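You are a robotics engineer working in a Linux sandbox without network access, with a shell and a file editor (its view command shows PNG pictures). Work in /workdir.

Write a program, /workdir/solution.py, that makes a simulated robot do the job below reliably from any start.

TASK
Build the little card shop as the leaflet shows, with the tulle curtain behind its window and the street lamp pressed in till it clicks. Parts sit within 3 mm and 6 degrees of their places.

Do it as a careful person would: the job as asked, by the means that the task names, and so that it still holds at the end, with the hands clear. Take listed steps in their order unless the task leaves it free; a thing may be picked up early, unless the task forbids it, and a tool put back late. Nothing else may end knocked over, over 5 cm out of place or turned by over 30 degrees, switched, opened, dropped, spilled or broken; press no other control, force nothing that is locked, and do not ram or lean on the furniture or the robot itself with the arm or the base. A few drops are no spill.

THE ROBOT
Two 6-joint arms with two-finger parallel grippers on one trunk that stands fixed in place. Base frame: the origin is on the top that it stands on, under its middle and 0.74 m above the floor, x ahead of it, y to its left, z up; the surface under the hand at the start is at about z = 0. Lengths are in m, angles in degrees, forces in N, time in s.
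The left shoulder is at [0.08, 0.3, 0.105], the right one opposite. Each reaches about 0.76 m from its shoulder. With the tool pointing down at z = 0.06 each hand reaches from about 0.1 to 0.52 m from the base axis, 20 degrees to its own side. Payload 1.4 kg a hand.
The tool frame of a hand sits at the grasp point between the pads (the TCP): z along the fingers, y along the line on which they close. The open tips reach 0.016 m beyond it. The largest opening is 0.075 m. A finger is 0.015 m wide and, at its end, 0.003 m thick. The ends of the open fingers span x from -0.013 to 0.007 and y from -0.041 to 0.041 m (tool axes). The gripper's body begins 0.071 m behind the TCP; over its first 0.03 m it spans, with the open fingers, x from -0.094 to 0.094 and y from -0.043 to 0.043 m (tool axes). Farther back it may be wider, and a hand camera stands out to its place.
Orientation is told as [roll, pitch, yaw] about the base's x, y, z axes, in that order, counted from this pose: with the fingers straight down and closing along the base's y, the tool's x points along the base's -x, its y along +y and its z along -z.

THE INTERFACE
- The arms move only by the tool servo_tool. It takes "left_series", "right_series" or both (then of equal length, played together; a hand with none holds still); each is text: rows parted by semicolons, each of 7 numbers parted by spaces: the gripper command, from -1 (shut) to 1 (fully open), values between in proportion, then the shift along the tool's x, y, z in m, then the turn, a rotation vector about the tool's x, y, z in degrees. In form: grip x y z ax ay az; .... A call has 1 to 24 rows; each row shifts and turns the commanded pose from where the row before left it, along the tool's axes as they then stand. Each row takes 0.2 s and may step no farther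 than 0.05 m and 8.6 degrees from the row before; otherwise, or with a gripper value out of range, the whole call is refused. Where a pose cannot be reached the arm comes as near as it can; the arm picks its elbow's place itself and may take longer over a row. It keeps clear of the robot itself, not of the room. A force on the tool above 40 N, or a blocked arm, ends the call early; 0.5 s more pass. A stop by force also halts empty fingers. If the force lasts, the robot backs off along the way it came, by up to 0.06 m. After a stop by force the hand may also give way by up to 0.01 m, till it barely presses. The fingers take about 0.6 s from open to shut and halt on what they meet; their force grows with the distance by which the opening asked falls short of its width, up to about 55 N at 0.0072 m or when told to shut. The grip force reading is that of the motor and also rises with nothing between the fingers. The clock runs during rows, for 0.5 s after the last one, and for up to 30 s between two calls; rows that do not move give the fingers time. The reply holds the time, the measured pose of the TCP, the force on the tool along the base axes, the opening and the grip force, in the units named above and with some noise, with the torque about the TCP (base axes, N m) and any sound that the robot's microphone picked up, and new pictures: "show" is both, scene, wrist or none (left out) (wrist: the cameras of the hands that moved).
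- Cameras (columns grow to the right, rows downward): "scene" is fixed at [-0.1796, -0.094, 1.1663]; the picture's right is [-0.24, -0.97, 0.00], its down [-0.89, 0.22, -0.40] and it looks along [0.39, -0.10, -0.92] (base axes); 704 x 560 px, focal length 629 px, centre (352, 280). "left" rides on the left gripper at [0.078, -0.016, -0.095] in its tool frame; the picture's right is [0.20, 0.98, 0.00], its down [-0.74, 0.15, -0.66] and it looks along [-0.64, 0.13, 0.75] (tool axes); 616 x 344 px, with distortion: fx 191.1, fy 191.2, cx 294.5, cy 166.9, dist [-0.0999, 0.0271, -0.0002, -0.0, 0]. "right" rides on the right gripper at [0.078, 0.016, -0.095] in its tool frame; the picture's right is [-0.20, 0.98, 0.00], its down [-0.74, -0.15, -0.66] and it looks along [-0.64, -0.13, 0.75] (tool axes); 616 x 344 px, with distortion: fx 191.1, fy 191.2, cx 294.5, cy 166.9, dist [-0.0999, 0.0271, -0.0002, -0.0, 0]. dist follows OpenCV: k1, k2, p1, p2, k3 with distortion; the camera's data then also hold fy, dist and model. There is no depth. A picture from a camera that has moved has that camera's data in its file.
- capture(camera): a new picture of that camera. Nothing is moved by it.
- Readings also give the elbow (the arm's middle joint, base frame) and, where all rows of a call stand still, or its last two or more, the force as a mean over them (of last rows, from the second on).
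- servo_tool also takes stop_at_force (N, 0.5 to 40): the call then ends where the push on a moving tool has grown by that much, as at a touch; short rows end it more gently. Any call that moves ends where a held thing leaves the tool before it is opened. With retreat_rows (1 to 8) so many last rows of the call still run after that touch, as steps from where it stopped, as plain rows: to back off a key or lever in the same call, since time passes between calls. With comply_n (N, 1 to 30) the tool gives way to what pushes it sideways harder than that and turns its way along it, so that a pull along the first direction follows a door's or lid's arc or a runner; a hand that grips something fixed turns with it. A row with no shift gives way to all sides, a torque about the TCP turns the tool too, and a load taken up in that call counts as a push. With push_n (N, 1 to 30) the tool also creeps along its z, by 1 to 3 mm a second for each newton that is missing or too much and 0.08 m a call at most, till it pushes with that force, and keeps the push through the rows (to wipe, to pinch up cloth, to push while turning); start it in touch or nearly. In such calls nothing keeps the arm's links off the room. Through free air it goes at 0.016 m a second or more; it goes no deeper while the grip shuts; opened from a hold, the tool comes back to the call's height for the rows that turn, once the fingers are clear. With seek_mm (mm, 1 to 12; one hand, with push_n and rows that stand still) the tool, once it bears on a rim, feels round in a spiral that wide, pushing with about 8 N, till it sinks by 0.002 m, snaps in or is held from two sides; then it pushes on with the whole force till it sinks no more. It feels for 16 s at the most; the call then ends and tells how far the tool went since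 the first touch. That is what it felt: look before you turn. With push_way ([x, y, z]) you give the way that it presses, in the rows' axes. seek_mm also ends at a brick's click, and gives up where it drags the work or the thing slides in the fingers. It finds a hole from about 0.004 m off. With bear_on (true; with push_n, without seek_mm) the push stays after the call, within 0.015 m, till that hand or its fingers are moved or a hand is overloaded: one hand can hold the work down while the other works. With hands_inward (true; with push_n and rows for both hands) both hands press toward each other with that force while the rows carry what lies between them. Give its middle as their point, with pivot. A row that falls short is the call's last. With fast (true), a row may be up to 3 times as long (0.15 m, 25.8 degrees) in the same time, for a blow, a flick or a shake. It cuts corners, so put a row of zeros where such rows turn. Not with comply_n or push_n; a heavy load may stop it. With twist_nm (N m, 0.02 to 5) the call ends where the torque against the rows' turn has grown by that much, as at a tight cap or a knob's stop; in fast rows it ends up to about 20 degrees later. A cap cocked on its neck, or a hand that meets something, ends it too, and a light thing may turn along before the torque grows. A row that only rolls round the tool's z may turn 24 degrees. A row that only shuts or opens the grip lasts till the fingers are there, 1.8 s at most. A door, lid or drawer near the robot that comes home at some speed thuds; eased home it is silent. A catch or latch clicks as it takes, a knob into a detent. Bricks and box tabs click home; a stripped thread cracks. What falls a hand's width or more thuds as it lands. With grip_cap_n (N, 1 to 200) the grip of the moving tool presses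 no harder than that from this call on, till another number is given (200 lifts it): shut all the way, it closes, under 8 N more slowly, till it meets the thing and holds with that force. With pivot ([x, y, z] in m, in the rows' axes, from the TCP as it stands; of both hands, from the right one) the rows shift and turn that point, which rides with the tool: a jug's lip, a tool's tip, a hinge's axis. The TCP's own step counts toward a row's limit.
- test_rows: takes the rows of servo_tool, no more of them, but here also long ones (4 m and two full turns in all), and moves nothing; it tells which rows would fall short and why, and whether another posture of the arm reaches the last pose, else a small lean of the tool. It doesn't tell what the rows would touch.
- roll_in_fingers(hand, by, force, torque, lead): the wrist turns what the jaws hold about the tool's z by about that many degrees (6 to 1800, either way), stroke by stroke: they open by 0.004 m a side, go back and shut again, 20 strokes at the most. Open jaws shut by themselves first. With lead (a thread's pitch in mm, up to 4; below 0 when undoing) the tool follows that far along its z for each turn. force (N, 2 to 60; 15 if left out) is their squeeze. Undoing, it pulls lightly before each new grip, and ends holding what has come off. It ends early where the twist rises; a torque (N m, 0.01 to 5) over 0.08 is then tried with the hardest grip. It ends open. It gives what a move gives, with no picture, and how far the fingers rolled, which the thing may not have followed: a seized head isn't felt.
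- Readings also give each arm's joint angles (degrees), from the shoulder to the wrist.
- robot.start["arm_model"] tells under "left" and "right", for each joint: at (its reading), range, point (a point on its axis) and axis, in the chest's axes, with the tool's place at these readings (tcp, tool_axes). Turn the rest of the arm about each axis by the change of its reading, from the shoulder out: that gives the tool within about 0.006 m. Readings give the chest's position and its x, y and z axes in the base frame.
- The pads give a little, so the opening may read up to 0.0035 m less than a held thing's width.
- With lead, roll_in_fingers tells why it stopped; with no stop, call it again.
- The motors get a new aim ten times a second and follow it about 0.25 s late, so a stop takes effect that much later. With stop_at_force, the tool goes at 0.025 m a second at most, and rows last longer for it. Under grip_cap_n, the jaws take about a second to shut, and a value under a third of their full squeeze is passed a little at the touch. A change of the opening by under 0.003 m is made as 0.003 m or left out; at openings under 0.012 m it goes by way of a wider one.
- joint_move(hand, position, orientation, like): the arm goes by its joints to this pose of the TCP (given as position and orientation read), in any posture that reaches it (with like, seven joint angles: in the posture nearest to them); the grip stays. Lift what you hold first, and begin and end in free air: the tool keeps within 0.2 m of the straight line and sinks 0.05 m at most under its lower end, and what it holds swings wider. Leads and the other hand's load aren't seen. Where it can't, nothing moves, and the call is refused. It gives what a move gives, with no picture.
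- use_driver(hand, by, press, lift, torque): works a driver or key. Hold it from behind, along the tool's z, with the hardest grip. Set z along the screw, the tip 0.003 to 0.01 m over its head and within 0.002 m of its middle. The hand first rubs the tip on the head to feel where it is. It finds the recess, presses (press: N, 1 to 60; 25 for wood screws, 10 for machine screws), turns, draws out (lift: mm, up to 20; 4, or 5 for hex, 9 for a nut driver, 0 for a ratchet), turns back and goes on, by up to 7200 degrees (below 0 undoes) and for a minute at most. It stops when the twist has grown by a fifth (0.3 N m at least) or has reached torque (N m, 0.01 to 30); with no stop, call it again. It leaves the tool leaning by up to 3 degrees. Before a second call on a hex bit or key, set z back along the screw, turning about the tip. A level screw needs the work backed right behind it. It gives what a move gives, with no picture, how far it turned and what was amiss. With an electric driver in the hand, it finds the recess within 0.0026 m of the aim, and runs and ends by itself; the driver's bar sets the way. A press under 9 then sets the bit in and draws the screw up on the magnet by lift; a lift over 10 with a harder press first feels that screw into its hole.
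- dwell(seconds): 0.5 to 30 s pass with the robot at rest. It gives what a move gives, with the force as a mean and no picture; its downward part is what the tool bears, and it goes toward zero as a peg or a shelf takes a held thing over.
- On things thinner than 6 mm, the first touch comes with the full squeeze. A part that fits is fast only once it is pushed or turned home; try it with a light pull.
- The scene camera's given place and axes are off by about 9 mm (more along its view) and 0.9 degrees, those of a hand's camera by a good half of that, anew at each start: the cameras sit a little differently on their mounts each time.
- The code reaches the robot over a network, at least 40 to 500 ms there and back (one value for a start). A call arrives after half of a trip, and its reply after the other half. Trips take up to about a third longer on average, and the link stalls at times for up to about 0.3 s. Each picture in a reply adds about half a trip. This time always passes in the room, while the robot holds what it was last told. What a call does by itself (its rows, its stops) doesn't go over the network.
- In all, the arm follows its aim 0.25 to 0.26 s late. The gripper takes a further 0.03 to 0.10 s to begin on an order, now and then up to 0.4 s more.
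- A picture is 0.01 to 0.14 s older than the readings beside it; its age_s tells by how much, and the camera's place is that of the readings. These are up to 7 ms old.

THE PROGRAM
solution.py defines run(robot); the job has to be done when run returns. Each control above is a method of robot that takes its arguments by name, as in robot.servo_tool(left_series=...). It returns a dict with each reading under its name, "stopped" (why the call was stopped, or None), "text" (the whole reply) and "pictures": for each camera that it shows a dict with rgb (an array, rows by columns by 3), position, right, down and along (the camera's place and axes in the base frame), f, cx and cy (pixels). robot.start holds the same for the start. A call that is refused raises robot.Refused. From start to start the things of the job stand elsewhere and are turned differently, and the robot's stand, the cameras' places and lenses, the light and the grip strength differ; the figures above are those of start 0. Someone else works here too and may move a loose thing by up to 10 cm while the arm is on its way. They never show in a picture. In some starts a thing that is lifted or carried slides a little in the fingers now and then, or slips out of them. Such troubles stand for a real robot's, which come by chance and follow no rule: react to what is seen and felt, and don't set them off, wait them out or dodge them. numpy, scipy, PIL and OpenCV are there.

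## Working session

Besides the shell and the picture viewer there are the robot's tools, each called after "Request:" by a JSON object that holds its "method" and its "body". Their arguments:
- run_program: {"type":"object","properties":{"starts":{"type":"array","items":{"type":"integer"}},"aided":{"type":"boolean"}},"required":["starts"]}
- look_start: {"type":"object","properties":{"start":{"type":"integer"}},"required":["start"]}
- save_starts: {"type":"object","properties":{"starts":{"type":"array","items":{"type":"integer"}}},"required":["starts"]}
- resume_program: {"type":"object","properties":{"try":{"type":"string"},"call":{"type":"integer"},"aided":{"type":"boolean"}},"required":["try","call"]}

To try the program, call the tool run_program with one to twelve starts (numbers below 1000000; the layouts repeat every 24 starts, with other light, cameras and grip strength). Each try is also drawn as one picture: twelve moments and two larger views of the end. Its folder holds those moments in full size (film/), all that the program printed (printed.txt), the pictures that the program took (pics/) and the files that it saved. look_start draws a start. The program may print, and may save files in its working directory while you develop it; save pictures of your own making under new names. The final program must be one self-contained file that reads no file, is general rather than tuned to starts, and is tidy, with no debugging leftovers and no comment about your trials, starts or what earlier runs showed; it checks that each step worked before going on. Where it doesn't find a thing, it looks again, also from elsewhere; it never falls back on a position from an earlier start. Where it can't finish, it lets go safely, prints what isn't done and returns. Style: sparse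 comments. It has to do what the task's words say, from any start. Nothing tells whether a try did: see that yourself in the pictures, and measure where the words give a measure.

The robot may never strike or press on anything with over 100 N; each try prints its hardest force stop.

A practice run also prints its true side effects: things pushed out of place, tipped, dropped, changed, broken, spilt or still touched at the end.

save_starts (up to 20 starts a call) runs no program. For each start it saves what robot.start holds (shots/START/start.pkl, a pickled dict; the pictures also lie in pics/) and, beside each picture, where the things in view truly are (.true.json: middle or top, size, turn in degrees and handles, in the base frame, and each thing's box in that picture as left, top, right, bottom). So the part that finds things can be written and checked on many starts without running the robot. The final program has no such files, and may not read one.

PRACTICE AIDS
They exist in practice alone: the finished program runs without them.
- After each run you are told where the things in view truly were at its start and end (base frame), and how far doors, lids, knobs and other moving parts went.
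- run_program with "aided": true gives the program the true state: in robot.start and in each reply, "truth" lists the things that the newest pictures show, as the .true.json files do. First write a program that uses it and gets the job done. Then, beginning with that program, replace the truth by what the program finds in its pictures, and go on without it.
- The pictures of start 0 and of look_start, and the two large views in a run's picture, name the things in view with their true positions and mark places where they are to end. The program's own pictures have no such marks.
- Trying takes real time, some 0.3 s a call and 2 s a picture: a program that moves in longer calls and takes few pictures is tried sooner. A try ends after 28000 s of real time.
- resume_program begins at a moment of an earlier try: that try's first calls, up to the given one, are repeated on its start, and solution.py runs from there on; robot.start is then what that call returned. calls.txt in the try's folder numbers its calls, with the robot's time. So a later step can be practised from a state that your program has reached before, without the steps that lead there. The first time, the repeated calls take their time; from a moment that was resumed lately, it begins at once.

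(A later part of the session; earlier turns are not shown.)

```bash
cd /workdir && cp -r src /tmp/src_run068 && cat src/a_geom.py src/b_shape.py src/c_parts.py | grep -v '# dev$'
```

```text
"""Builds the little card shop with the right arm and its hand camera.

Lengths are in mm and angles in degrees; poses are 4x4 matrices.
"""
import contextlib
import functools
import itertools
import math
import re

import cv2
import numpy as np
from scipy.optimize import least_squares
from scipy.spatial import cKDTree
from scipy.spatial.transform import Rotation


# ---------------------------------------------------------------- poses

EYE = np.eye(4)


def shift(x=0., y=0., z=0.):
    x, y, z = np.broadcast_arrays(x, y, z)
    T = np.tile(np.eye(4), x.shape + (1, 1))
    T[..., :3, 3] = np.stack([x, y, z], -1)
    return T


def turn(axis, angle):
    a = np.radians(angle)
    i, j = {'x': (1, 2), 'y': (2, 0), 'z': (0, 1)}[axis]
    T = np.tile(np.eye(4), np.shape(a) + (1, 1))
    T[..., i, i] = T[..., j, j] = np.cos(a)
    T[..., j, i], T[..., i, j] = np.sin(a), -np.sin(a)
    return T


def frame(v):
    """Pose from a shift and a rotation vector."""
    v = np.asarray(v, float)
    T = shift(v[..., 0], v[..., 1], v[..., 2])
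    R = Rotation.from_rotvec(v[..., 3:].reshape(-1, 3), degrees=True).as_matrix()
    T[..., :3, :3] = R.reshape(v.shape[:-1] + (3, 3))
    return T


def vector(T):
    w = Rotation.from_matrix(T[..., :3, :3].reshape(-1, 3, 3)).as_rotvec(degrees=True)
    return np.concatenate([T[..., :3, 3], w.reshape(T.shape[:-2] + (3,))], -1)


def inv(T):
    U = T.copy()
    U[..., :3, :3] = np.swapaxes(T[..., :3, :3], -1, -2)
    U[..., :3, 3] = -(U[..., :3, :3] @ T[..., :3, 3:])[..., 0]
    return U


def apply(T, X):
    """Points (n, 3) under one pose or a stack of poses."""
    return np.asarray(X, float) @ np.swapaxes(T[..., :3, :3], -1, -2) + T[..., None, :3, 3]


def unit(v):
    return v / (np.linalg.norm(v, axis=-1, keepdims=True) + 1e-12)


def wrap(angle):
    return (angle + 180) % 360 - 180


def yaw_of(T):
    return np.degrees(np.arctan2(T[..., 1, 0], T[..., 0, 0]))


def tilt_of(T):
    return np.degrees(np.arccos(np.clip(T[..., 2, 2], -1, 1)))


def on_head(T):
    return tilt_of(T) > 135


def fallen(T):
    return tilt_of(T) > 25


def level(T, z):
    return shift(T[0, 3], T[1, 3], z) @ turn('z', yaw_of(T))


def grid(*axes):
    return np.stack(np.meshgrid(*axes, indexing='ij'), -1).reshape(-1, len(axes)).astype(float)


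def span(reach, step):
    n = round(reach / step)
    return np.arange(-n, n + 1) * step


# ---------------------------------------------------------------- the arm

DOWN = turn('y', 180)
BASE = np.array([60., -300., 0.])
WRIST_TO_TCP = shift(44, 0, 166.3)
LOWEST = np.array([-148, -88, 27, -88, 2, -118.])
HIGHEST = np.array([173, 118, 175, 88, 178, 118.])
MOUNT = np.array([[-.20277, -.73895, -.64252, 76.71], [.97923, -.15286, -.13323, 16.4],
                  [.00023, -.65619, .7546, -93.86], [0, 0, 0, 1]])
MOUNT = frame(vector(MOUNT))


def from_base(T):
    return np.linalg.norm(T[..., :2, 3] - BASE[:2], axis=-1)


class Kinematics:
    """The arm as its motors read it or, given a calibration, as it truly stands.

    A calibration holds six joint offsets, the camera's shift and turn on its mount,
    and the height and lean of the arm's stand.
    """

    def __init__(self, calibration=None):
        self.values = x = np.zeros(15) if calibration is None else calibration
        self.give = 0 if calibration is None else np.array([0, .35, 0, -.48, -.35, 0])
        self.mount = MOUNT @ frame(x[6:12])
        self.stand = shift(*BASE) @ shift(230) @ frame([0, 0, *x[12:], 0]) @ shift(-230)

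    def error(self, q):
        lean = q - 90 * np.eye(6)[4]
        lean[..., 3] = q[..., 1:4].sum(-1) - 180
        return self.values[:6] + self.give * np.sin(np.radians(lean))

    def links(self, q):
        """Frames of the shoulder, elbow, forearm end and TCP."""
        q = np.asarray(q, float)
        q = np.moveaxis(q + self.error(q), -1, 0)
        shoulder = self.stand @ turn('z', q[0]) @ shift(20, 0, 105) @ turn('y', q[1])
        elbow = shoulder @ shift(0, 0, 264) @ turn('y', q[2] - 90)
        forearm = elbow @ shift(245, 0, 60) @ turn('y', q[3] - 90)
        wrist = forearm @ shift(0, 0, -74) @ turn('x', 90 - q[4]) @ turn('z', -q[5]) @ DOWN
        return shoulder, elbow, forearm, wrist @ WRIST_TO_TCP

    def pose(self, q):
        return self.links(q)[-1]

    def joints(self, T):
        """Motor angles for poses of the TCP, NaN where out of reach."""
        W = inv(self.stand) @ T @ inv(WRIST_TO_TCP)
        x, y, z = np.moveaxis(W[..., :3, 3], -1, 0)
        swing = np.degrees(np.arctan2(y, x))
        M = turn('z', -swing) @ W @ DOWN
        pitch = np.arctan2(M[..., 0, 2], M[..., 2, 2])
        out, up = np.hypot(x, y) - 20 + 74 * np.sin(pitch), z - 105 + 74 * np.cos(pitch)
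        a, b = 264, math.hypot(245, 60)
        cos = (out ** 2 + up ** 2 - a * a - b * b) / (2 * a * b)
        bend = np.arccos(np.where(np.abs(cos) < 1.01, cos.clip(-1, 1), np.nan))
        q2 = np.degrees(np.arctan2(out, up) - np.arctan2(b * np.sin(bend), a + b * np.cos(bend)))
        q3 = np.degrees(bend + math.atan2(60, 245))
        q = np.stack([swing, q2, q3, np.degrees(pitch) + 180 - q2 - q3,
                      90 + np.degrees(np.arcsin(np.clip(M[..., 1, 2], -1, 1))),
                      -np.degrees(np.arctan2(M[..., 1, 0], M[..., 1, 1]))], -1)
        return q - self.error(q - self.values[:6])

    def room(self, q):
        """Degrees left to the nearest joint limit."""
        low = LOWEST + np.maximum(-self.values[:6] - 2, 0)
        high = HIGHEST - np.maximum(self.values[:6] - 2, 0)
        return np.nan_to_num(np.minimum(q - low, high - q).min(-1), nan=-99)

    def jacobian(self, q, point):
        """Motion, in its own axes, of a frame fixed to the tool, per degree of each joint."""
        return vector(inv(self.pose(q) @ point) @ self.pose(q + .01 * np.eye(6)) @ point).T / .01


MOTORS = Kinematics()


# ---------------------------------------------------------------- shapes

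def box(x0, x1, y0, y1, z0, z1):
    return np.array([oblong(x0, x1, y0, y1, z) for z in (z0, z1)])


def oblong(x0, x1, y0, y1, z):
    return np.array([(x0, y0, z), (x1, y0, z), (x1, y1, z), (x0, y1, z)], float)


def circle(r, z, x=0., y=0., sides=24):
    a = np.arange(sides) * 2 * np.pi / sides
    return np.stack([x + r * np.cos(a), y + r * np.sin(a), z + 0 * a], -1)


def lathe(*profile):
    return np.array([circle(r, z) for r, z in profile])


def upright(outline, y):
    return np.array([(x, y, z) for x, z in outline], float)


def panel(outline, thickness=3.):
    return np.array([upright(outline, y) for y in (thickness / 2, -thickness / 2)])


class Shape:
    """Solids lofted through convex rings, and marks (closed outlines) on their faces."""

    def __init__(self, lofts, marks=(), step=1.5):
        edges, self.pieces, self.lofts, self.marks = [], [], lofts, marks
        for rings in lofts:
            beside = np.roll(rings, -1, 1)
            sides = unit(np.cross(beside[1:] - rings[:-1], rings[1:] - beside[:-1]))
            axis = unit(np.cross(rings[0] - rings[0].mean(0), beside[0] - rings[0]).sum(0))
            cap = np.tile(axis, (1, rings.shape[1], 1))
            faces = np.concatenate([-cap, sides, cap])
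            edges.append(np.concatenate([rings, beside, faces[:-1], faces[1:]], -1))
            edges.append(np.concatenate([rings[:-1], rings[1:], np.roll(sides, 1, 1), sides], -1))
            for low, high, n in zip(rings, rings[1:], sides):
                if (high[0] - low[0]) @ axis > .01:
                    n, corners = np.vstack([n, -axis, axis]), np.vstack([low, high])
                    middle = corners.mean(0)
                    self.pieces.append((n, (corners @ n.T).max(0), middle,
                                        np.linalg.norm(corners - middle, axis=1).max()))
        for outline, normal in marks:
            n = np.tile(normal, (len(outline), 1))
            edges.append(np.hstack([outline, np.roll(outline, -1, 0), n, n]))
        marked = sum(len(outline) for outline, _ in marks)
        a, b, n1, n2 = np.split(np.vstack([e.reshape(-1, 12) for e in edges]), 4, 1)
        sharp = ((n1 * n2).sum(1) < .8) | (np.arange(len(a)) >= len(a) - marked)
        length = np.linalg.norm(b - a, axis=1)
        count = np.ceil(length / step).astype(int)
        k = np.repeat(np.arange(len(a)), count)
        t = np.concatenate([(np.arange(c) + .5) / max(c, 1) for c in count])
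        self.points = a[k] + (b - a)[k] * t[:, None]
        self.along = (b - a)[k] / count[k, None]
        self.normals, self.sharp = np.stack([n1[k], n2[k]]), sharp[k]
        self.corners = np.vstack([rings.reshape(-1, 3) for rings in lofts])
        self.low, self.high = self.corners.min(0), self.corners.max(0)
        self.middle = (self.low + self.high) / 2
        solid = np.vstack([self.corners, self.points[k < len(a) - marked]])
        self.hull = solid[np.unique(np.round(solid / 4), axis=0, return_index=True)[1]]

    def depth(self, eye, X, grow):
        """How far along the sight lines from the eye to X the shape is met, as a share of them."""
        ray = X - eye
        length = np.linalg.norm(ray, axis=1)
        ray, met = ray / length[:, None], length.copy()
        for n, d, middle, radius in self.pieces:
            ahead = np.clip(ray @ (middle - eye), 0, length)
            k = np.flatnonzero(np.linalg.norm(eye + ray * ahead[:, None] - middle, axis=1)
                               < radius + 2 * abs(grow))
            rate = ray[k] @ n.T + 1e-12
            t = (d + grow - n @ eye) / rate
            enter = np.where(rate < 0, t, 0).max(1)
            met[k] = np.where(enter < np.minimum(np.where(rate > 0, t, 1e9).min(1), met[k]), enter, met[k])
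        return met / length

    def hides(self, eye, X, grow):
        return self.depth(eye, X, grow) < 1

    def distance(self, X, limit=30.):
        out = np.full(X.shape[:-1], limit, float)
        near = ((X > self.low - limit) & (X < self.high + limit)).all(-1)
        if near.any():
            X = X[near].T
            out[near] = np.min([(n @ X - d[:, None]).max(0) for n, d, _, _ in self.pieces], 0)
        return np.minimum(out, limit)


def joined(placed):
    """One shape from (shape, pose) pairs."""
    if len(placed) == 1:
        return placed[0][0]
    return Shape([apply(T, rings) for shape, T in placed for rings in shape.lofts],
                 [(apply(T, outline), T[:3, :3] @ n) for shape, T in placed for outline, n in shape.marks], step=3)


def separation(shape, poses, obstacles):
    """Least distance between a shape at each of the poses and the (shape, pose) obstacles."""
    out = np.full(len(poses), 30.)
    for other, T in obstacles:
        local = inv(T) @ poses
        corners = apply(local, shape.corners)
        near = np.flatnonzero(((corners.max(1) > other.low - 30) & (corners.min(1) < other.high + 30)).all(1))
        for k in (near[i:i + 40] for i in range(0, len(near), 40)):
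            out[k] = np.min([out[k], other.distance(apply(local[k], shape.hull)).min(1),
                             shape.distance(apply(inv(local[k]), other.hull)).min(1)], 0)
    return out


# ---------------------------------------------------------------- the kit

FLOOR, POST_TOP, RAIL_TOP, RACK_FLOOR, RIDGE, LANTERN = 16., 101., 18., 6., 46., 63.
UP = (0, 0, 1)
POSTS = list(itertools.product((-72, 72), (-22, 62)))
SOCKETS = [oblong(-53.5, -14.5, 23.5, 44.5, FLOOR), oblong(-7.5, 59.5, -10, -6, FLOOR),
           oblong(-58.5, -17.5, -41, -37, FLOOR), circle(11.5, FLOOR, 26, 14),
           circle(10.5, FLOOR, 6, -58), circle(10.5, FLOOR, 46, -58), circle(9.5, FLOOR, -80, -60)]


def rectangle(x0, x1, z0, z1):
    return [(x0, z0), (x1, z0), (x1, z1), (x0, z1)]


def arch(radius, centre, x=0.):
    a = np.linspace(0, np.pi, 13)
    return [(x - radius, 0), (x + radius, 0), *zip(x + radius * np.cos(a), centre + radius * np.sin(a))]


def card(width, height, *openings):
    return Shape([panel(rectangle(-width / 2, width / 2, 0, height))],
                 [(upright(m, side * 1.5), (0, side, 0)) for m in openings for side in (1, -1)], step=2)


PLINTH = Shape([box(-100, 100, -80, 80, 0, FLOOR)]
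               + [box(x - 7, x + 7, y - 7, y + 7, FLOOR, POST_TOP) for x, y in POSTS],
               [(outline, UP) for outline in SOCKETS], step=3)
RACK = Shape([box(-88, 88, -130, 130, 0, RACK_FLOOR)]
             + [box(-80, 80, y - 8, y + 8, RACK_FLOOR, RAIL_TOP) for y in span(112, 56)],
             [(oblong(-80, 80, y - 2, y + 2, RAIL_TOP), UP) for y in span(112, 56)], step=4)
REAR_WALL, SIDE_WALL, SIGN = card(137, 84), card(77, 84), card(56, 36)
FRONT_WALL = card(137, 84, arch(16, 45, -38), rectangle(-4, 56, 14, 68))
CURTAIN = card(66, 78, rectangle(-28, 28, 14, 69))
GATE = Shape([panel(arch(20, 48))])
CARDS = CURTAIN, GATE, SIGN
COUNTER = Shape([box(-19, 19, -10, 10, 0, 34)])
CHIMNEY = Shape([box(-9, 9, -9, 9, 0, 34)])
DRESS_FORM = Shape([lathe((11, 0), (11, 7), (2.5, 10), (2.5, 19.5), (13, 19.5), (11.3, 30), (7.2, 42),
                          (9.7, 54), (9.5, 60.6), (2.5, 64), (2.5, 70))])
LAMP = Shape([lathe((9, 0), (9, 12), (3.8, 16.7), (3.8, 55.3), (6.6, 55.3), (7.4, 68.3), (8.7, 68.3), (.3, 76))])
POT = Shape([lathe((10, 0), (10, 14), (11.7, 18), (11.7, 23), (9.7, 28)), lathe((.3, 31.7), (.3, 32))])
ROOF = Shape([np.array([oblong(-85, 85, -55, 55, 0), oblong(-85, 85, -55, 55, 6),
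                        oblong(-56, 56, -18, 18, 30)]), box(-52, 52, -15, 15, 30, RIDGE)],
             [(oblong(-44.5, 12.5, -2, 2, RIDGE), UP), (oblong(25.5, 44.5, -9.5, 9.5, RIDGE), UP)], step=2)

# What the hand keeps out of: the leaflets, the scene camera's pole and the arm's own foot.
ROOM = Shape([np.array([oblong(x, 700, -1000, 500, z) for x, z in ((515, 0), (515, 60), (640, 280))]),
              box(-60, 55, -55, 55, 0, 500)], step=20)
ARM_FOOT = Shape([lathe((42, 0), (42, 150)) + BASE, box(-40, 40, -102, 102, 0, 8) + BASE], step=8)
UPPER_ARM = Shape([box(-26, 26, -26, 26, 40, 290)], step=20)
CAMERA = Shape([box(-10, 100, -5, 38, -140, -85)], step=8)


@functools.cache
def hand_shape(gap):
    """The fingers at an opening and the gripper's body, in the tool's frame."""
    sections = [(-70, -92, 23), (-60, -84, 23), (-48, -68, 23), (-25, -41, 12.5), (-11, -26, 7.5), (15, -7, 3)]
    fingers = [np.array([oblong(back, 6, *sorted([side * gap / 2, side * (gap / 2 + thick)]), z)
                         for z, back, thick in sections]) for side in (1, -1)]
    return Shape(fingers + [box(-96, 6, -44, 44, -101, -69), box(-80, -10, -35, 35, -200, -101)], step=3)


# Shade, redness and blueness (logarithms, against the bare table), then the spread of each.
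RED, BRICK = (-1.2, 1, .25, .5, .3, .2), (-1.05, .42, -.25, .3, .15, .25)
SLATE, BLACK = (-.85, .1, .1, .2, .07, .07), (-1.45, .08, .03, .45, .12, .15)
IRON, GLOW = (-1.6, -.03, 0, .5, .1, .15), (-.15, .02, -.35, .3, .08, .15)
CLAY, ROSE = (-1.05, .5, -.45, .3, .15, .35), (-1.05, .4, .26, .6, .22, .13)
GREY, PALE = (-.5, -.01, .19, .35, .05, .05), (0, -.05, .16, .2, .05, .05)
PINK, GREEN = (-.47, .2, .11, .2, .12, .07), (-.43, -.1, -.03, .2, .12, .07)
WOOD, HOLE = (-.35, .15, -.2, .25, .07, .13), (-1.7, .1, .2, .6, .17, .1)
BRASS = (-.1, .28, 0, .4, .2, .15)


def dots(colour, xs, ys, zs):
    return [(point, colour) for point in grid(xs, ys, zs)]


PAINT = {
    PLINTH: dots(PALE, [-40, -15, 26, 75], [-68], [FLOOR]),
    RACK: dots(WOOD, [-84, 84], [-126, -84, -28, 28, 84, 126], [RACK_FLOOR]),
    REAR_WALL: dots(PINK, [-55, -20, 20, 55], [0], [54]),
    SIDE_WALL: dots(GREEN, [-20, 20], [0], [54]),
    COUNTER: dots(RED, [-15, 0, 15], [0], [10, 32]),
    CHIMNEY: dots(BRICK, [0], [0], [6, 16]) + dots(SLATE, [0], [0], [33]),
    DRESS_FORM: dots(BLACK, [0], [0], [4, 25, 42, 56]),
    LAMP: dots(IRON, [0], [0], [6, 25, 42]) + dots(GLOW, [0], [0], [61]),
    POT: dots(CLAY, [0], [0], [4, 14]) + dots(ROSE, [0], [0], [28]),
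    ROOF: (dots(GREY, [-45, -30, 0, 18], [-9, 9], [RIDGE]) + dots(HOLE, [35], [0], [RIDGE])
           + dots(PALE, [-70, 0, 70], [-40, 40], [15])),
}
# What tells the top from the bottom.
TOP_MARKS = {COUNTER: (grid([0], [-10, 10], [15.4, 26.2]), BRASS), POT: (circle(4, 30, sides=6), ROSE)}


# For parts that may fall over: how they come to lie, and at what heights they are gripped then.
ON_END, ON_FACE, ON_HEAD = turn('y', 90), turn('x', 90), turn('y', 180)
FALLEN = {COUNTER: ([ON_END, ON_FACE], [22, 26, 17, 12]), CHIMNEY: ([ON_END], [22, 26, 17, 12]),
          POT: ([turn('y', 85), ON_HEAD], [20, 17, 12]), DRESS_FORM: ([turn('y', 95)], [56, 25, 4]),
          LAMP: ([ON_END], [66, 6])}


def resting(shape, R):
    """The pose of a shape that is turned by R and rests on the table with its middle over the origin."""
    corners = apply(R, shape.corners)
    return shift(*-(corners.min(0) + corners.max(0))[:2] / 2, -corners[:, 2].min()) @ R


def attitudes(shape):
    """The ways in which a shape can rest, upright first."""
    return [EYE] + [resting(shape, R) for R in FALLEN.get(shape, [[]])[0]]


def jams(shape, side):
    """Poses of a card that has one corner in its slot and rides on the rim with the other."""
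    out, lean = grid(range(1, 17, 2), span(12, 2)).T
    half = shape.high[0]
    return (shift(z=4) @ turn('x', lean) @ shift(side * (half - out), 0, -4)
            @ turn('y', side * np.degrees(np.arctan2(8, 2 * half - out))) @ shift(-side * half))


class Thing:
    """Something that rests on the table, on another thing or in the hand; turns: its symmetry."""

    def __init__(self, name, shape, turns=1):
        self.name, self.shape, self.turns, self.round = name, shape, turns, turns > 4
        self.base, self.local, self.dropped = None, None, False

    @property
    def pose(self):
        return self.local if self.base is None else self.base.pose @ self.local

    @property
    def middle(self):
        return apply(self.pose, [self.shape.middle])[0]

    def put(self, pose, base=None):
        self.base, self.local = base, pose if base is None else inv(base.pose) @ pose


class Site:
    """A place for a part: where it enters its host (None: the table), and how far it goes in."""

    def __init__(self, host, mouth, depth, attitude=EYE):
        self.host, self.mouth, self.depth, self.attitude = host, mouth, depth, attitude
        self.local = shift(*mouth) @ shift(z=-depth) @ attitude

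    @property
    def pose(self):
        return self.local if self.host is None else self.host.pose @ self.local

    def turned(self, angle):
        return Site(self.host, self.mouth, self.depth, self.attitude @ turn('z', angle))


class Part(Thing):
    """A piece of the kit; holds: the (x, z) at which it may be gripped, best first.

    A card is noted as upright in its slot; sway tells how far its top leans out of that.
    """

    def __init__(self, name, shape, turns, home, holds, slot=None):
        super().__init__(name, shape, turns)
        self.home, self.holds, self.slot = home, np.array(holds), slot
        self.seated, self.settings, self.failures, self.sway, self.bias = False, 0, [], 0, 0

    @property
    def play(self):
        """By how much the fingers open wider than the part to pick it up."""
        return max(20, 2 * abs(self.sway) + 9)

    @property
    def depth(self):
        """How deep it sits in what carries it."""
        return next((site.depth for site in (self.home, self.slot) if site and site.host is self.base), 0)


def kit(plinth, rack):
    """The parts in the leaflet's order."""
    def floor(x, y):
        return Site(plinth, (x, y, FLOOR), 8)

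    def grooves(x, y, yaw=0):
        return Site(plinth, (x, y, POST_TOP), POST_TOP - FLOOR, turn('z', yaw))

    def slot(x, y):
        return Site(rack, (x, y, RAIL_TOP), RAIL_TOP - RACK_FLOOR)
    roof = Part('roof', ROOF, 1, Site(plinth, (0, 20, POST_TOP), 6), grid([0, 15, -15], [47]))
    side = grid([0, 10, -10], [70, 77])
    front = [(-17, 76), (0, 80), (-17, 67), (-17, 58), (-32, 76), (20, 80)]
    return [
        Part('counter', COUNTER, 2, floor(-34, 34), grid([0, 7], [31, 36])),
        Part('dress form', DRESS_FORM, 24, floor(26, 14), [(0, 54), (0, 63)]),
        Part('curtain', CURTAIN, 2, floor(26, -8), grid([18, -18], [77]), slot(40, -112)),
        Part('rear wall', REAR_WALL, 2, grooves(0, 62), grid([0, 20, -20], [66, 76, 56]), slot(0, 112)),
        Part('left wall', SIDE_WALL, 2, grooves(-72, 20, 90), side, slot(-40, 0)),
        Part('right wall', SIDE_WALL, 2, grooves(72, 20, 90), side, slot(40, -56)),
        Part('gate', GATE, 2, floor(-38, -39), [(0, 60)], slot(-50, -112)),
        Part('front wall', FRONT_WALL, 1, grooves(0, -22), front, slot(0, 56)),
        Part('left pot', POT, 24, floor(6, -58), [(0, 27)]),
        Part('right pot', POT, 24, floor(46, -58), [(0, 27)]),
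        Part('lamp', LAMP, 24, floor(-80, -60), [(0, 23), (0, LANTERN)]),
        roof,
        Part('chimney', CHIMNEY, 4, Site(roof, (35, 0, RIDGE), 8), grid([0], [28, 33])),
        Part('sign', SIGN, 2, Site(roof, (-16, 0, RIDGE), 8), grid([0, 10, -10], [31, 34]), slot(-45, -56)),
    ]
```

```bash
cd /workdir && cat src/d_view.py src/e_board.py src/e_search.py src/f_calib.py | grep -v '# dev$'
```

```text
# ---------------------------------------------------------------- pictures

def sample(image, uv):
    flat = uv.reshape(-1, 2).astype(np.float32)
    rows = np.pad(flat, ((0, 1024 - len(flat) % 1024), (0, 0))).reshape(-1, 1024, 2)
    out = cv2.remap(image, rows, None, cv2.INTER_LINEAR, borderMode=cv2.BORDER_REPLICATE)
    return out.reshape((-1,) + image.shape[2:])[:len(flat)].reshape(uv.shape[:-1] + image.shape[2:])


def steepest(image):
    return np.percentile(np.hypot(*np.gradient(image)), 99.5) + 1e-3


class View:
    """One picture of the hand camera."""

    def __init__(self, picture, gap, model):
        self.rgb = picture['rgb'].astype(np.float32)
        self.grey = self.rgb.mean(2)
        self.light = (self.rgb / 255) ** 2.2
        self.sharpness = steepest(self.grey) / steepest(cv2.GaussianBlur(self.grey, (0, 0), 1.5))
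        self.focal = np.array([picture['f'], picture.get('fy', picture['f'])])
        self.centre = np.array([picture['cx'], picture['cy']])
        self.dist = np.asarray(picture.get('dist', np.zeros(5)))
        told = shift(*np.asarray(picture['position']) * 1000)
        told[:3, :3] = np.transpose([picture['right'], picture['down'], picture['along']])
        self.q = MOTORS.joints(frame(vector(told)) @ inv(MOUNT))
        self.gap, self.board, self.tints, self.fields = gap, None, None, {}
        self.place(model)

    def place(self, model):
        self.shoulder, *_, self.hand = model.links(self.q)
        self.camera = self.hand @ model.mount
        self.fingers = hand_shape(round(self.gap)), self.hand

    def warp(self, xy):
        k1, k2, p1, p2, k3 = self.dist
        x, y = xy[..., 0], xy[..., 1]
        r = np.minimum(x * x + y * y, 6)
        gain = 1 + r * (k1 + r * (k2 + r * k3))
        return np.stack([x * gain + 2 * p1 * x * y + p2 * (r + 2 * x * x),
                         y * gain + 2 * p2 * x * y + p1 * (r + 2 * y * y)], -1)

    def pixel(self, X):
        """Pixels of points in the camera's frame."""
        xy = np.clip(X[..., :2] / np.maximum(X[..., 2:], 1e-3), -9, 9)
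        return np.where(X[..., 2:] > 5, self.warp(xy) * self.focal + self.centre, -99)

    def ray(self, uv):
        xy = seen = (uv - self.centre) / self.focal
        for _ in range(15):
            xy = xy + .8 * (seen - self.warp(xy))
        return np.concatenate([xy, np.ones_like(xy[..., :1])], -1)

    def inside(self, uv, border=3):
        return ((uv > border) & (uv < np.array(self.grey.shape[::-1]) - 1 - border)).all(-1)

    def on_plane(self, uv, z):
        d = self.ray(uv) @ self.camera[:3, :3].T
        return self.camera[:3, 3] + d * (z - self.camera[2, 3]) / np.minimum(d[..., 2:], -1e-3)

    def hidden(self, X, screens, grow=1.):
        """Which of the world points X lie behind one of the (shape, pose) screens."""
        out = np.zeros(len(X), bool)
        for shape, T in screens:
            local = apply(inv(T), np.vstack([self.camera[:3, 3], X]))
            out |= shape.hides(local[0], local[1:], grow)
        return out

    def outline(self, shape, T, screens=()):
        """Points on the edges of a shape that can be seen from here, and their directions."""
        eye = (inv(T) @ self.camera)[:3, 3]
        front = ((eye - shape.points) * shape.normals).sum(-1) > 0
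        k = np.flatnonzero((front[0] != front[1]) | (front[0] & shape.sharp))
        k = k[self.inside(self.pixel(apply(inv(self.camera) @ T, shape.points[k])))]
        k = k[~shape.hides(eye, shape.points[k], -.1)]
        k = k[~self.hidden(apply(T, shape.points[k]), screens)]
        return shape.points[k], shape.along[k]

    def project_edges(self, T, points, along):
        """Pixel, normal and length in the picture of each piece of edge."""
        T = inv(self.camera) @ T
        uv = self.pixel(apply(T, points))
        way = self.pixel(apply(T, points + along)) - uv
        return uv, unit(way[..., ::-1] * [1, -1]), np.linalg.norm(way, axis=-1)

    def edge_field(self, blur):
        """Each pixel's edge as a vector at twice its angle, of length 1 on a clear edge's crest."""
        if blur not in self.fields:
            gy, gx = np.gradient(cv2.GaussianBlur(self.light ** .4, (0, 0), blur), axis=(0, 1))
            crest = cv2.dilate((gx * gx + gy * gy).sum(2), np.ones((2 * round(2 * blur) + 1,) * 2))
            field = np.dstack([(gx * gx - gy * gy).sum(2), 2 * (gx * gy).sum(2)])
            self.fields[blur] = field / (crest + (.025 / blur) ** 2)[..., None]
        return self.fields[blur]

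    def find_edges(self, uv, normal, reach):
        """Offset along each normal of the likeliest edge, and its contrast from 0 to 1."""
        steps = np.arange(-reach - 1.5, reach + 1.6, .5)
        line = uv[:, None] + normal[:, None] * steps[:, None]
        side = normal[:, None, ::-1] * [.7, -.7]
        light = sum(sample(self.light, line + k * side) for k in (-1, 0, 1)) / 3
        light = (light[:, :-2] + 2 * light[:, 1:-1] + light[:, 2:]) / 4
        scale = (light.mean(1, keepdims=True) + .01) ** .6
        slope = np.linalg.norm((light[:, 2:] - light[:, :-2]) / scale, axis=2)
        a, b, c, at = slope[:, :-2], slope[:, 1:-1], slope[:, 2:], steps[3:-3]
        contrast = np.where((b >= a) & (b > c), b * b / (b * b + (.05 * self.sharpness) ** 2), 0)
        best = (contrast * np.exp(-(at / reach) ** 2)).argmax(1)
        a, b, c, contrast = (x[np.arange(len(uv)), best] for x in (a, b, c, contrast))
        return at[best] + .25 * np.clip((c - a) / (2 * b - a - c + 1e-9), -1, 1), contrast


def score_poses(shape, T, poses, sights, blur=.7):
    """How well a shape's outline, as it shows at T, lies on edges at each of the poses near T."""
    score, total = np.zeros(len(poses)), 5.
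    for view, carrier, screens in sights:
        points, along = view.outline(shape, carrier @ T, screens)
        k = slice(None, None, len(points) // 150 + 1)
        uv, normal, length = view.project_edges(carrier @ poses, points[k], along[k] * k.step)
        (a, b), (x, y) = np.moveaxis(sample(view.edge_field(blur), uv), -1, 0), np.moveaxis(normal, -1, 0)
        length = np.median(length, 0)
        score += (a * (x * x - y * y) + 2 * b * x * y).clip(-.2) @ length
        total += length.sum()
    return score / total


def align(shape, T, sights, prior, spread, reaches=(4, 2.5, 1.5), about=np.eye(4)):
    """Fits a shape's pose to edges in pictures.

    Each sight is (view, carrier, screens), with the shape at carrier @ T. The fit is drawn
    toward the pose prior by the spread of the six coordinates of the shape's frame about.
    Gives the pose and the share of the outline that lies on an edge.
    """
    nudges, support = frame(.05 * np.eye(6)), 0.
    for reach in reaches:
        rows = []
        for view, carrier, screens in sights:
            points, along = view.outline(shape, carrier @ T, screens)
            if len(points):
                uv, normal, length = view.project_edges(carrier @ T, points, along)
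                moved = view.pixel(apply(inv(view.camera) @ carrier @ T @ nudges, points))
                rows.append(np.c_[((moved - uv) * normal).sum(-1).T / .05,
                                  np.transpose(view.find_edges(uv, normal, reach)), length])
        if not rows:
            return T, 0.
        rows = np.vstack(rows)
        J, (offset, contrast, length) = rows[:, :6], rows[:, 6:].T
        off = vector(inv(prior @ about) @ T @ about)
        P = (vector(inv(prior @ about) @ T @ nudges @ about) - off).T / .05 / np.reshape(spread, (6, 1))
        step = np.zeros(6)
        for scale in np.array([1, .6, .4, .3, .3]) * reach:
            weight = contrast * length / (1 + ((offset - J @ step) / scale) ** 2) ** 2
            step = np.linalg.solve(J.T * weight @ J + P.T @ P, J.T * weight @ offset - P.T @ (off / spread))
        T = T @ frame(step)
        support = (contrast * (np.abs(offset - J @ step) < .7)) @ length / (length.sum() + 5)
    return T, support


def fit(shape, T, sights, ranges, spread, blur=.7, about=np.eye(4)):
    """Tries all offsets from T that the six ranges make in the frame about, and aligns the best."""
    offsets = grid(*ranges)
    poses = T @ about @ frame(offsets) @ inv(about)
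    best = poses[(score_poses(shape, T, poses, sights, blur) - 1e-6 * np.abs(offsets).sum(1)).argmax()]
    return align(shape, best, sights, T, spread, (2 + 1.5 * blur, 2, 1.5), about)


class Imprint:
    """The edges that a part shows in the hand, as points in the tool's frame."""

    def __init__(self, view, shape, local, screens):
        field = view.edge_field(.7)
        uv = np.argwhere(np.linalg.norm(field, axis=2) > .45)[:, ::-1]
        uv = uv[view.inside(uv)]
        camera = inv(view.hand @ local) @ view.camera
        share = shape.depth(camera[:3, 3], apply(camera, view.ray(uv) * 400), .6)
        X = apply(view.camera, view.ray(uv) * 400 * share[:, None])
        k = np.flatnonzero(share < 1)
        k = k[~view.hidden(X[k], screens, 1.5)]
        k = k[::len(k) // 400 + 1]
        self.points, self.edges = apply(inv(view.hand), X[k]), field[uv[k, 1], uv[k, 0]]

    def follow(self, view, screens):
        """The part's motion in the tool's frame: it slides mostly downward, and turns between the pads."""
        k = ~view.hidden(apply(view.hand, self.points), screens, 3)
        down = unit(-view.hand[2, :3] * [1, 0, 1])
        ways = np.array([np.cross([0, 1, 0], down), down, (0, 0, 0)])

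        def score(slides, blur):
            motions = shift(*(slides @ ways).T) @ turn('y', slides[:, 2])
            seen = sample(view.edge_field(blur), view.pixel(apply(inv(view.camera) @ view.hand @ motions, self.points[k])))
            match = (seen * self.edges[k]).sum((1, 2)) / ((self.edges[k] ** 2).sum() + 25)
            return match - np.linalg.norm(slides * [.012, .004, .004], axis=1), motions
        if k.sum() < 30:
            return EYE
        slides = grid(span(4, 1), range(-3, 13), span(8, 1))
        slides = slides[score(slides, 1.)[0].argmax()] + grid(*[span(1, .25)] * 3)
        (scores, motions), (still, _) = score(slides, .7), score(np.zeros((1, 3)), .7)
        if scores.max() < still[0] + .1:
            return EYE
        self.points = apply(motions[scores.argmax()], self.points)
        return motions[scores.argmax()]


def fit_askew(shape, T, sights):
    """Fits a part that may lean any way near T; its support is marked down for that freedom."""
    about = inv(T) @ shift(*apply(T, [shape.middle])[0])
    ranges = span(5, 2.5), span(5, 2.5), span(5, 2.5) + 2.5, span(30, 10), span(30, 10), 0
    T, support = fit(shape, T, sights[-5:], ranges, (5, 5, 5, 20, 20, 10), 1., about)
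    return T, support - .1


# ---------------------------------------------------------------- the plinth's chequered floor

def centre_corners(image, uv, arms):
    """Moves pixels to where the image is point-symmetric; also tells which came to be so."""
    maps = np.dstack([image, *np.gradient(image)[::-1]])
    for _ in range(5):
        a, b = sample(maps, uv[:, None] + arms), sample(maps, uv[:, None] - arms)
        odd, J = (a - b)[..., :1], (a - b)[..., 1:]
        Jt = np.swapaxes(J, 1, 2)
        uv = uv - np.clip(np.linalg.solve(Jt @ J + 1e-6 * np.eye(2), Jt @ odd)[..., 0], -1, 1)
    return uv, (a + b)[..., 0], odd[..., 0].std(1) < .25 * (a + b)[..., 0].std(1)


def chequer_corners(view):
    smooth = cv2.GaussianBlur(np.log(view.grey + 20), (0, 0), 1.2)
    gy, gx = np.gradient(smooth)
    gxy, gxx = np.gradient(gx)
    saddle = gxy * gxy - gxx * np.gradient(gy, axis=0)
    peak = (saddle == cv2.dilate(saddle, np.ones((5, 5)))) & (saddle > 2e-4)
    uv = np.argwhere(peak)[:, ::-1].astype(float)
    uv, _, ok = centre_corners(smooth, uv[view.inside(uv, 4)], circle(2.6, 0, sides=16)[:8, :2])
    return np.delete(uv[ok], cKDTree(uv[ok]).query_pairs(2, output_type='ndarray')[:, 1], 0)


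def tile_corners(view, T):
    """The floor's corners that show clearly near where the pose T puts them."""
    points = grid(span(90, 10), np.arange(-10, 71, 10), [FLOOR])
    arms = grid(span(3.5, 1.4) + .7, [.7, 2.1, 3.5], [0])
    arms = arms[np.abs(arms[:, 0]) < 4]
    near = [view.pixel(apply(T, (points[:, None] + k * arms).reshape(-1, 3))) for k in (1, -1)]
    uv, values, ok = centre_corners(view.grey, view.pixel(apply(T, points)),
                                    (near[0] - near[1]).reshape(len(points), -1, 2) / 2)
    pattern = unit(np.tanh(arms[:, 0] / 1.5) * np.tanh(arms[:, 1] / 1.5))
    match = unit(values - values.mean(1, keepdims=True)) @ pattern
    ok &= (match * (-1) ** (points[:, :2].sum(1) / 10) < -.8) & (values.std(1) > 8)
    ok &= view.inside(uv, 5)
    return uv[ok], points[ok]


def grow_lattice(view, uv):
    """The largest 10 mm lattice among the corners: its pixels, points and pose in the camera."""
    P = view.on_plane(uv, FLOOR)[:, :2] @ [1, 1j]
    near = np.abs(P - complex(*view.camera[:2, 3])) < 400
    uv, P = uv[near], P[near]
    if len(P) < 12:
        return None
    flat = np.c_[P.real, P.imag]
    arms = (P[cKDTree(flat).query(flat, 5)[1][:, 1:]] - P[:, None]) / 10
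    square = (np.abs((arms ** 4).mean(1)) / (np.abs(arms) ** 4).mean(1) - np.abs(arms.mean(1))
              - np.abs(np.log(np.abs(arms))).mean(1))
    rays, best = view.ray(uv)[:, :2], (11, None)
    for seed in np.argsort(-square)[:5]:
        cell = 10 * np.abs(arms[seed]).mean() * np.exp(1j * np.angle((arms[seed] ** 4).mean()) / 4)
        ij = np.c_[((P - P[seed]) / cell).real, ((P - P[seed]) / cell).imag]
        for radius in (1.6, 2.5, 3.5, 5, 7, 10, 20):
            index = np.round(ij)
            ok = (np.abs(ij - index).max(1) < .25) & (np.hypot(*index.T) < radius)
            H = cv2.findHomography(rays[ok], index[ok], cv2.RANSAC, .2)[0] if ok.sum() > 5 else None
            if H is None:
                break
            ij = cv2.perspectiveTransform(rays[None], H)[0]
        else:
            ok &= np.abs(ij - index).max(1) < .12
            if ok.sum() > best[0]:
                T = shift(*flat[seed]) @ turn('z', np.angle(cell, deg=True))
                best = ok.sum(), (uv[ok], np.c_[index[ok] * 10, np.full(ok.sum(), FLOOR)],
                                  inv(view.camera) @ T)
    return best[1]


def floor_kind(x, y):
    """0 dark tile, 1 white tile, 2 paving, 3 socket, 4 beside the plinth."""
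    kind = np.where(y > -20, (x // 10 + y // 10) % 2, 2)
    for outline in SOCKETS:
        (x0, y0, _), (x1, y1, _) = outline.min(0), outline.max(0)
        kind[(x > x0) & (x < x1) & (y > y0) & (y < y1)] = 3
    return np.where((np.abs(x) > 100) | (np.abs(y) > 80), 4, kind)


def rank_placements(view, T, points, screens):
    """Scores for the ways in which the plinth can lie on the lattice T, and their poses."""
    cells = grid(np.arange(-235, 240, 10), np.arange(-235, 240, 10), [FLOOR])
    uv = view.pixel(apply(T, cells))
    seen = view.inside(uv, 1) & ~view.hidden(apply(view.camera @ T, cells), screens)
    colour = np.log(sample(cv2.GaussianBlur(view.rgb, (0, 0), .8), uv) + 3).reshape(48, 48, 3)
    i, j = (points[:, :2] // 10 + 24).astype(int).T
    around = np.stack([colour[i - a, j - b] for a in (0, 1) for b in (0, 1)], 1)
    dark, white = np.median(np.sort(around, 1)[:, 1:3], 0)
    shade = (colour - white).mean(2) / (dark - white).mean()
    warmth = (colour - white) @ [1, 0, -1]
    kinds = [(1, .25, -.1, .12), (.05, .22, 0, .06), (.2, .22, -.06, .06), (1.5, .4, 0, .2),
             (.3, .3, .25, .1)]
    fit = np.log([np.exp(-((shade - a) / b) ** 2 / 2 - ((warmth - c) / d) ** 2 / 2) / (b * d) + 1.5
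                  for a, b, c, d in kinds]) * seen.reshape(48, 48)
    fit -= fit.max(0) / 2
    for a, b in itertools.product((0, 1), repeat=2):
        fit[2:, i - a, j - b] -= 1
    kind = floor_kind(*grid(np.arange(-115, 120, 10), np.arange(-95, 100, 10)).T).reshape(24, 20)
    scores, poses = [], []
    for quarter in range(4):
        plan = np.rot90(kind, quarter)
        score = sum(cv2.matchTemplate(np.float32(f), np.float32(plan == k), cv2.TM_CCORR)
                    for k, f in enumerate(fit))
        xy = (grid(*map(range, score.shape)) + np.array(plan.shape) / 2 - 24) * 10
        scores.append(score.ravel())
        poses.append(shift(*xy.T) @ turn('z', 90 * quarter))
    return np.concatenate(scores), np.concatenate(poses)


def read_floor(view, screens, expected=None):
    """The plinth's pose in the camera's frame and its covariance, or None."""
    lattice = grow_lattice(view, chequer_corners(view))
    if lattice is None:
        return None
    uv, points, T = lattice

    def solve():
        return least_squares(lambda v: (view.pixel(apply(T @ frame(v), points)) - uv).ravel(),
                             np.zeros(6), loss='cauchy', f_scale=.3)
    for _ in range(2):
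        T = T @ frame(solve().x)
    scores, poses = rank_placements(view, T, points, screens)
    if expected is not None:
        off = vector(inv(expected) @ view.camera @ T @ poses)
        scores[(np.hypot(off[:, 0], off[:, 1]) < 5) & (np.abs(off[:, 5]) < 6)] += 45
    second, first = np.argsort(scores)[-2:]
    if scores[first] - scores[second] < 25:
        return None
    T = T @ poses[first]
    for _ in range(2):
        uv, points = tile_corners(view, T)
        if len(uv) < 10:
            return None
        fit = solve()
        T = T @ frame(fit.x)
    if np.median(np.abs(fit.fun)) > .3:
        return None
    return T, np.linalg.inv(fit.jac.T @ fit.jac + 1e-6 * np.eye(6)) * .2 ** 2


# ---------------------------------------------------------------- searching the table

CELL = 3
TABLE = grid(range(-180, 480, CELL), range(-900, 90, CELL), [0]).reshape(220, 330, 3)


def tints(view):
    """Each pixel's shade, redness and blueness against the bare table; NaN on the hand itself."""
    hand = np.zeros(view.grey.shape, np.uint8)
    for rings in view.fingers[0].lofts:
        for piece in zip(rings, rings[1:]):
            X = apply(inv(view.camera) @ view.hand, np.linspace(*piece, 6).reshape(-1, 3))
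            if X[:, 2].min() > 5:
                cv2.fillConvexPoly(hand, cv2.convexHull(view.pixel(X).astype(np.int32)), 1)
    hand = cv2.dilate(hand, np.ones((9, 9))) > 0
    colour = np.where(hand[..., None], np.nan, np.log(view.rgb + 10))
    uv = view.pixel(apply(inv(view.camera), TABLE[60:210:4, 80:280:4].reshape(-1, 3)))
    mat = sample(colour, uv[view.inside(uv)])
    mat = mat[mat[:, 0] - mat[:, 2] > .12]
    if len(mat) < 20:
        return colour * np.nan
    mat = np.median(mat[mat[:, 1] >= np.median(mat[:, 1]) - .3], 0)
    return (colour - mat) @ np.float32([[0, 1, 0], [1, -1, -1], [0, 0, 1]])


def likeness(views, X, colour):
    """How well, from 0 to 1, the pictures agree that the points X have a colour."""
    votes, total = 0., .5
    for view in views:
        if view.tints is None:
            view.tints = tints(view)
        local = apply(inv(view.camera), X.reshape(-1, 3))
        uv = view.pixel(local)
        k = view.inside(uv)
        vote = np.full(len(uv), np.nan)
        vote[k] = np.exp(-(((sample(view.tints, uv[k]) - colour[:3]) / colour[3:]) ** 2).sum(1) / 4)
        weight = np.isfinite(vote) / (1 + (np.linalg.norm(local, axis=1) / 400) ** 4)
        votes, total = votes + np.nan_to_num(vote) * weight, total + weight
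    return (votes / total).reshape(X.shape[:-1]).astype(np.float32)


def colour_peaks(paint, views, yaws, allowed, count):
    """The likeliest poses on the table for a thing with coloured points, and their scores."""
    maps = {}
    scores = np.zeros((len(yaws),) + TABLE.shape[:2], np.float32)
    for point, colour in paint:
        key = round(point[2]), colour
        if key not in maps:
            maps[key] = np.log(likeness(views, TABLE + [0, 0, point[2]], colour) + .08)
        for score, (x, y, _) in zip(scores, apply(turn('z', yaws), [point])[:, 0] / CELL):
            score += cv2.warpAffine(maps[key], np.float32([[1, 0, -y], [0, 1, -x]]), score.shape[::-1],
                                    borderValue=-2.5)
    best, peaks = np.exp(scores.max(0) / len(paint)) * allowed, []
    for _ in range(count):
        i, j = np.unravel_index(best.argmax(), best.shape)
        peaks.append((best[i, j], shift(*TABLE[i, j]) @ turn('z', yaws[scores[:, i, j].argmax()])))
        best[np.linalg.norm(TABLE - TABLE[i, j], axis=2) < 25] = 0
    return peaks


# ---------------------------------------------------------------- calibration

JOINT_PLAY = np.array([.12, .04, .04, .04, .05, .06])
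USUAL = np.r_[np.zeros(14), -.9]
SPREAD = np.array([.01, 1, 1, 2.5, 2.5, 2.5, 3, 3, 10, .5, .5, .5, 1, .3, .5])


def floor_covariance(view, model):
    """How far the plinth as seen may lie from where the joint readings put it."""
    J = model.jacobian(view.q, model.mount @ view.board[0]) * JOINT_PLAY
    return view.board[1] + J @ J.T + np.diag([.2, .2, .2, .03, .03, .03]) ** 2


def calibrate(model, views):
    """Fits the arm to pictures of the plinth at rest; also gives each picture's misfit."""
    q, seen = np.array([v.q for v in views]), np.array([v.board[0] for v in views])
    white = np.linalg.inv(np.linalg.cholesky([floor_covariance(v, model) for v in views]))
    start = level(model.pose(q[-1]) @ model.mount @ seen[-1], 0)

    def misfit(x):
        arm = Kinematics(x[:15])
        plinth = start @ shift(*x[15:17]) @ turn('z', x[17])
        return (white @ vector(inv(arm.pose(q) @ arm.mount @ seen) @ plinth)[..., None]).ravel()
    x = least_squares(lambda x: np.r_[misfit(x), (x[:15] - USUAL) / SPREAD],
                      np.r_[model.values, 0, 0, 0], loss='soft_l1', f_scale=2).x
    return Kinematics(x[:15]), np.sqrt((misfit(x).reshape(-1, 6) ** 2).mean(1))
```

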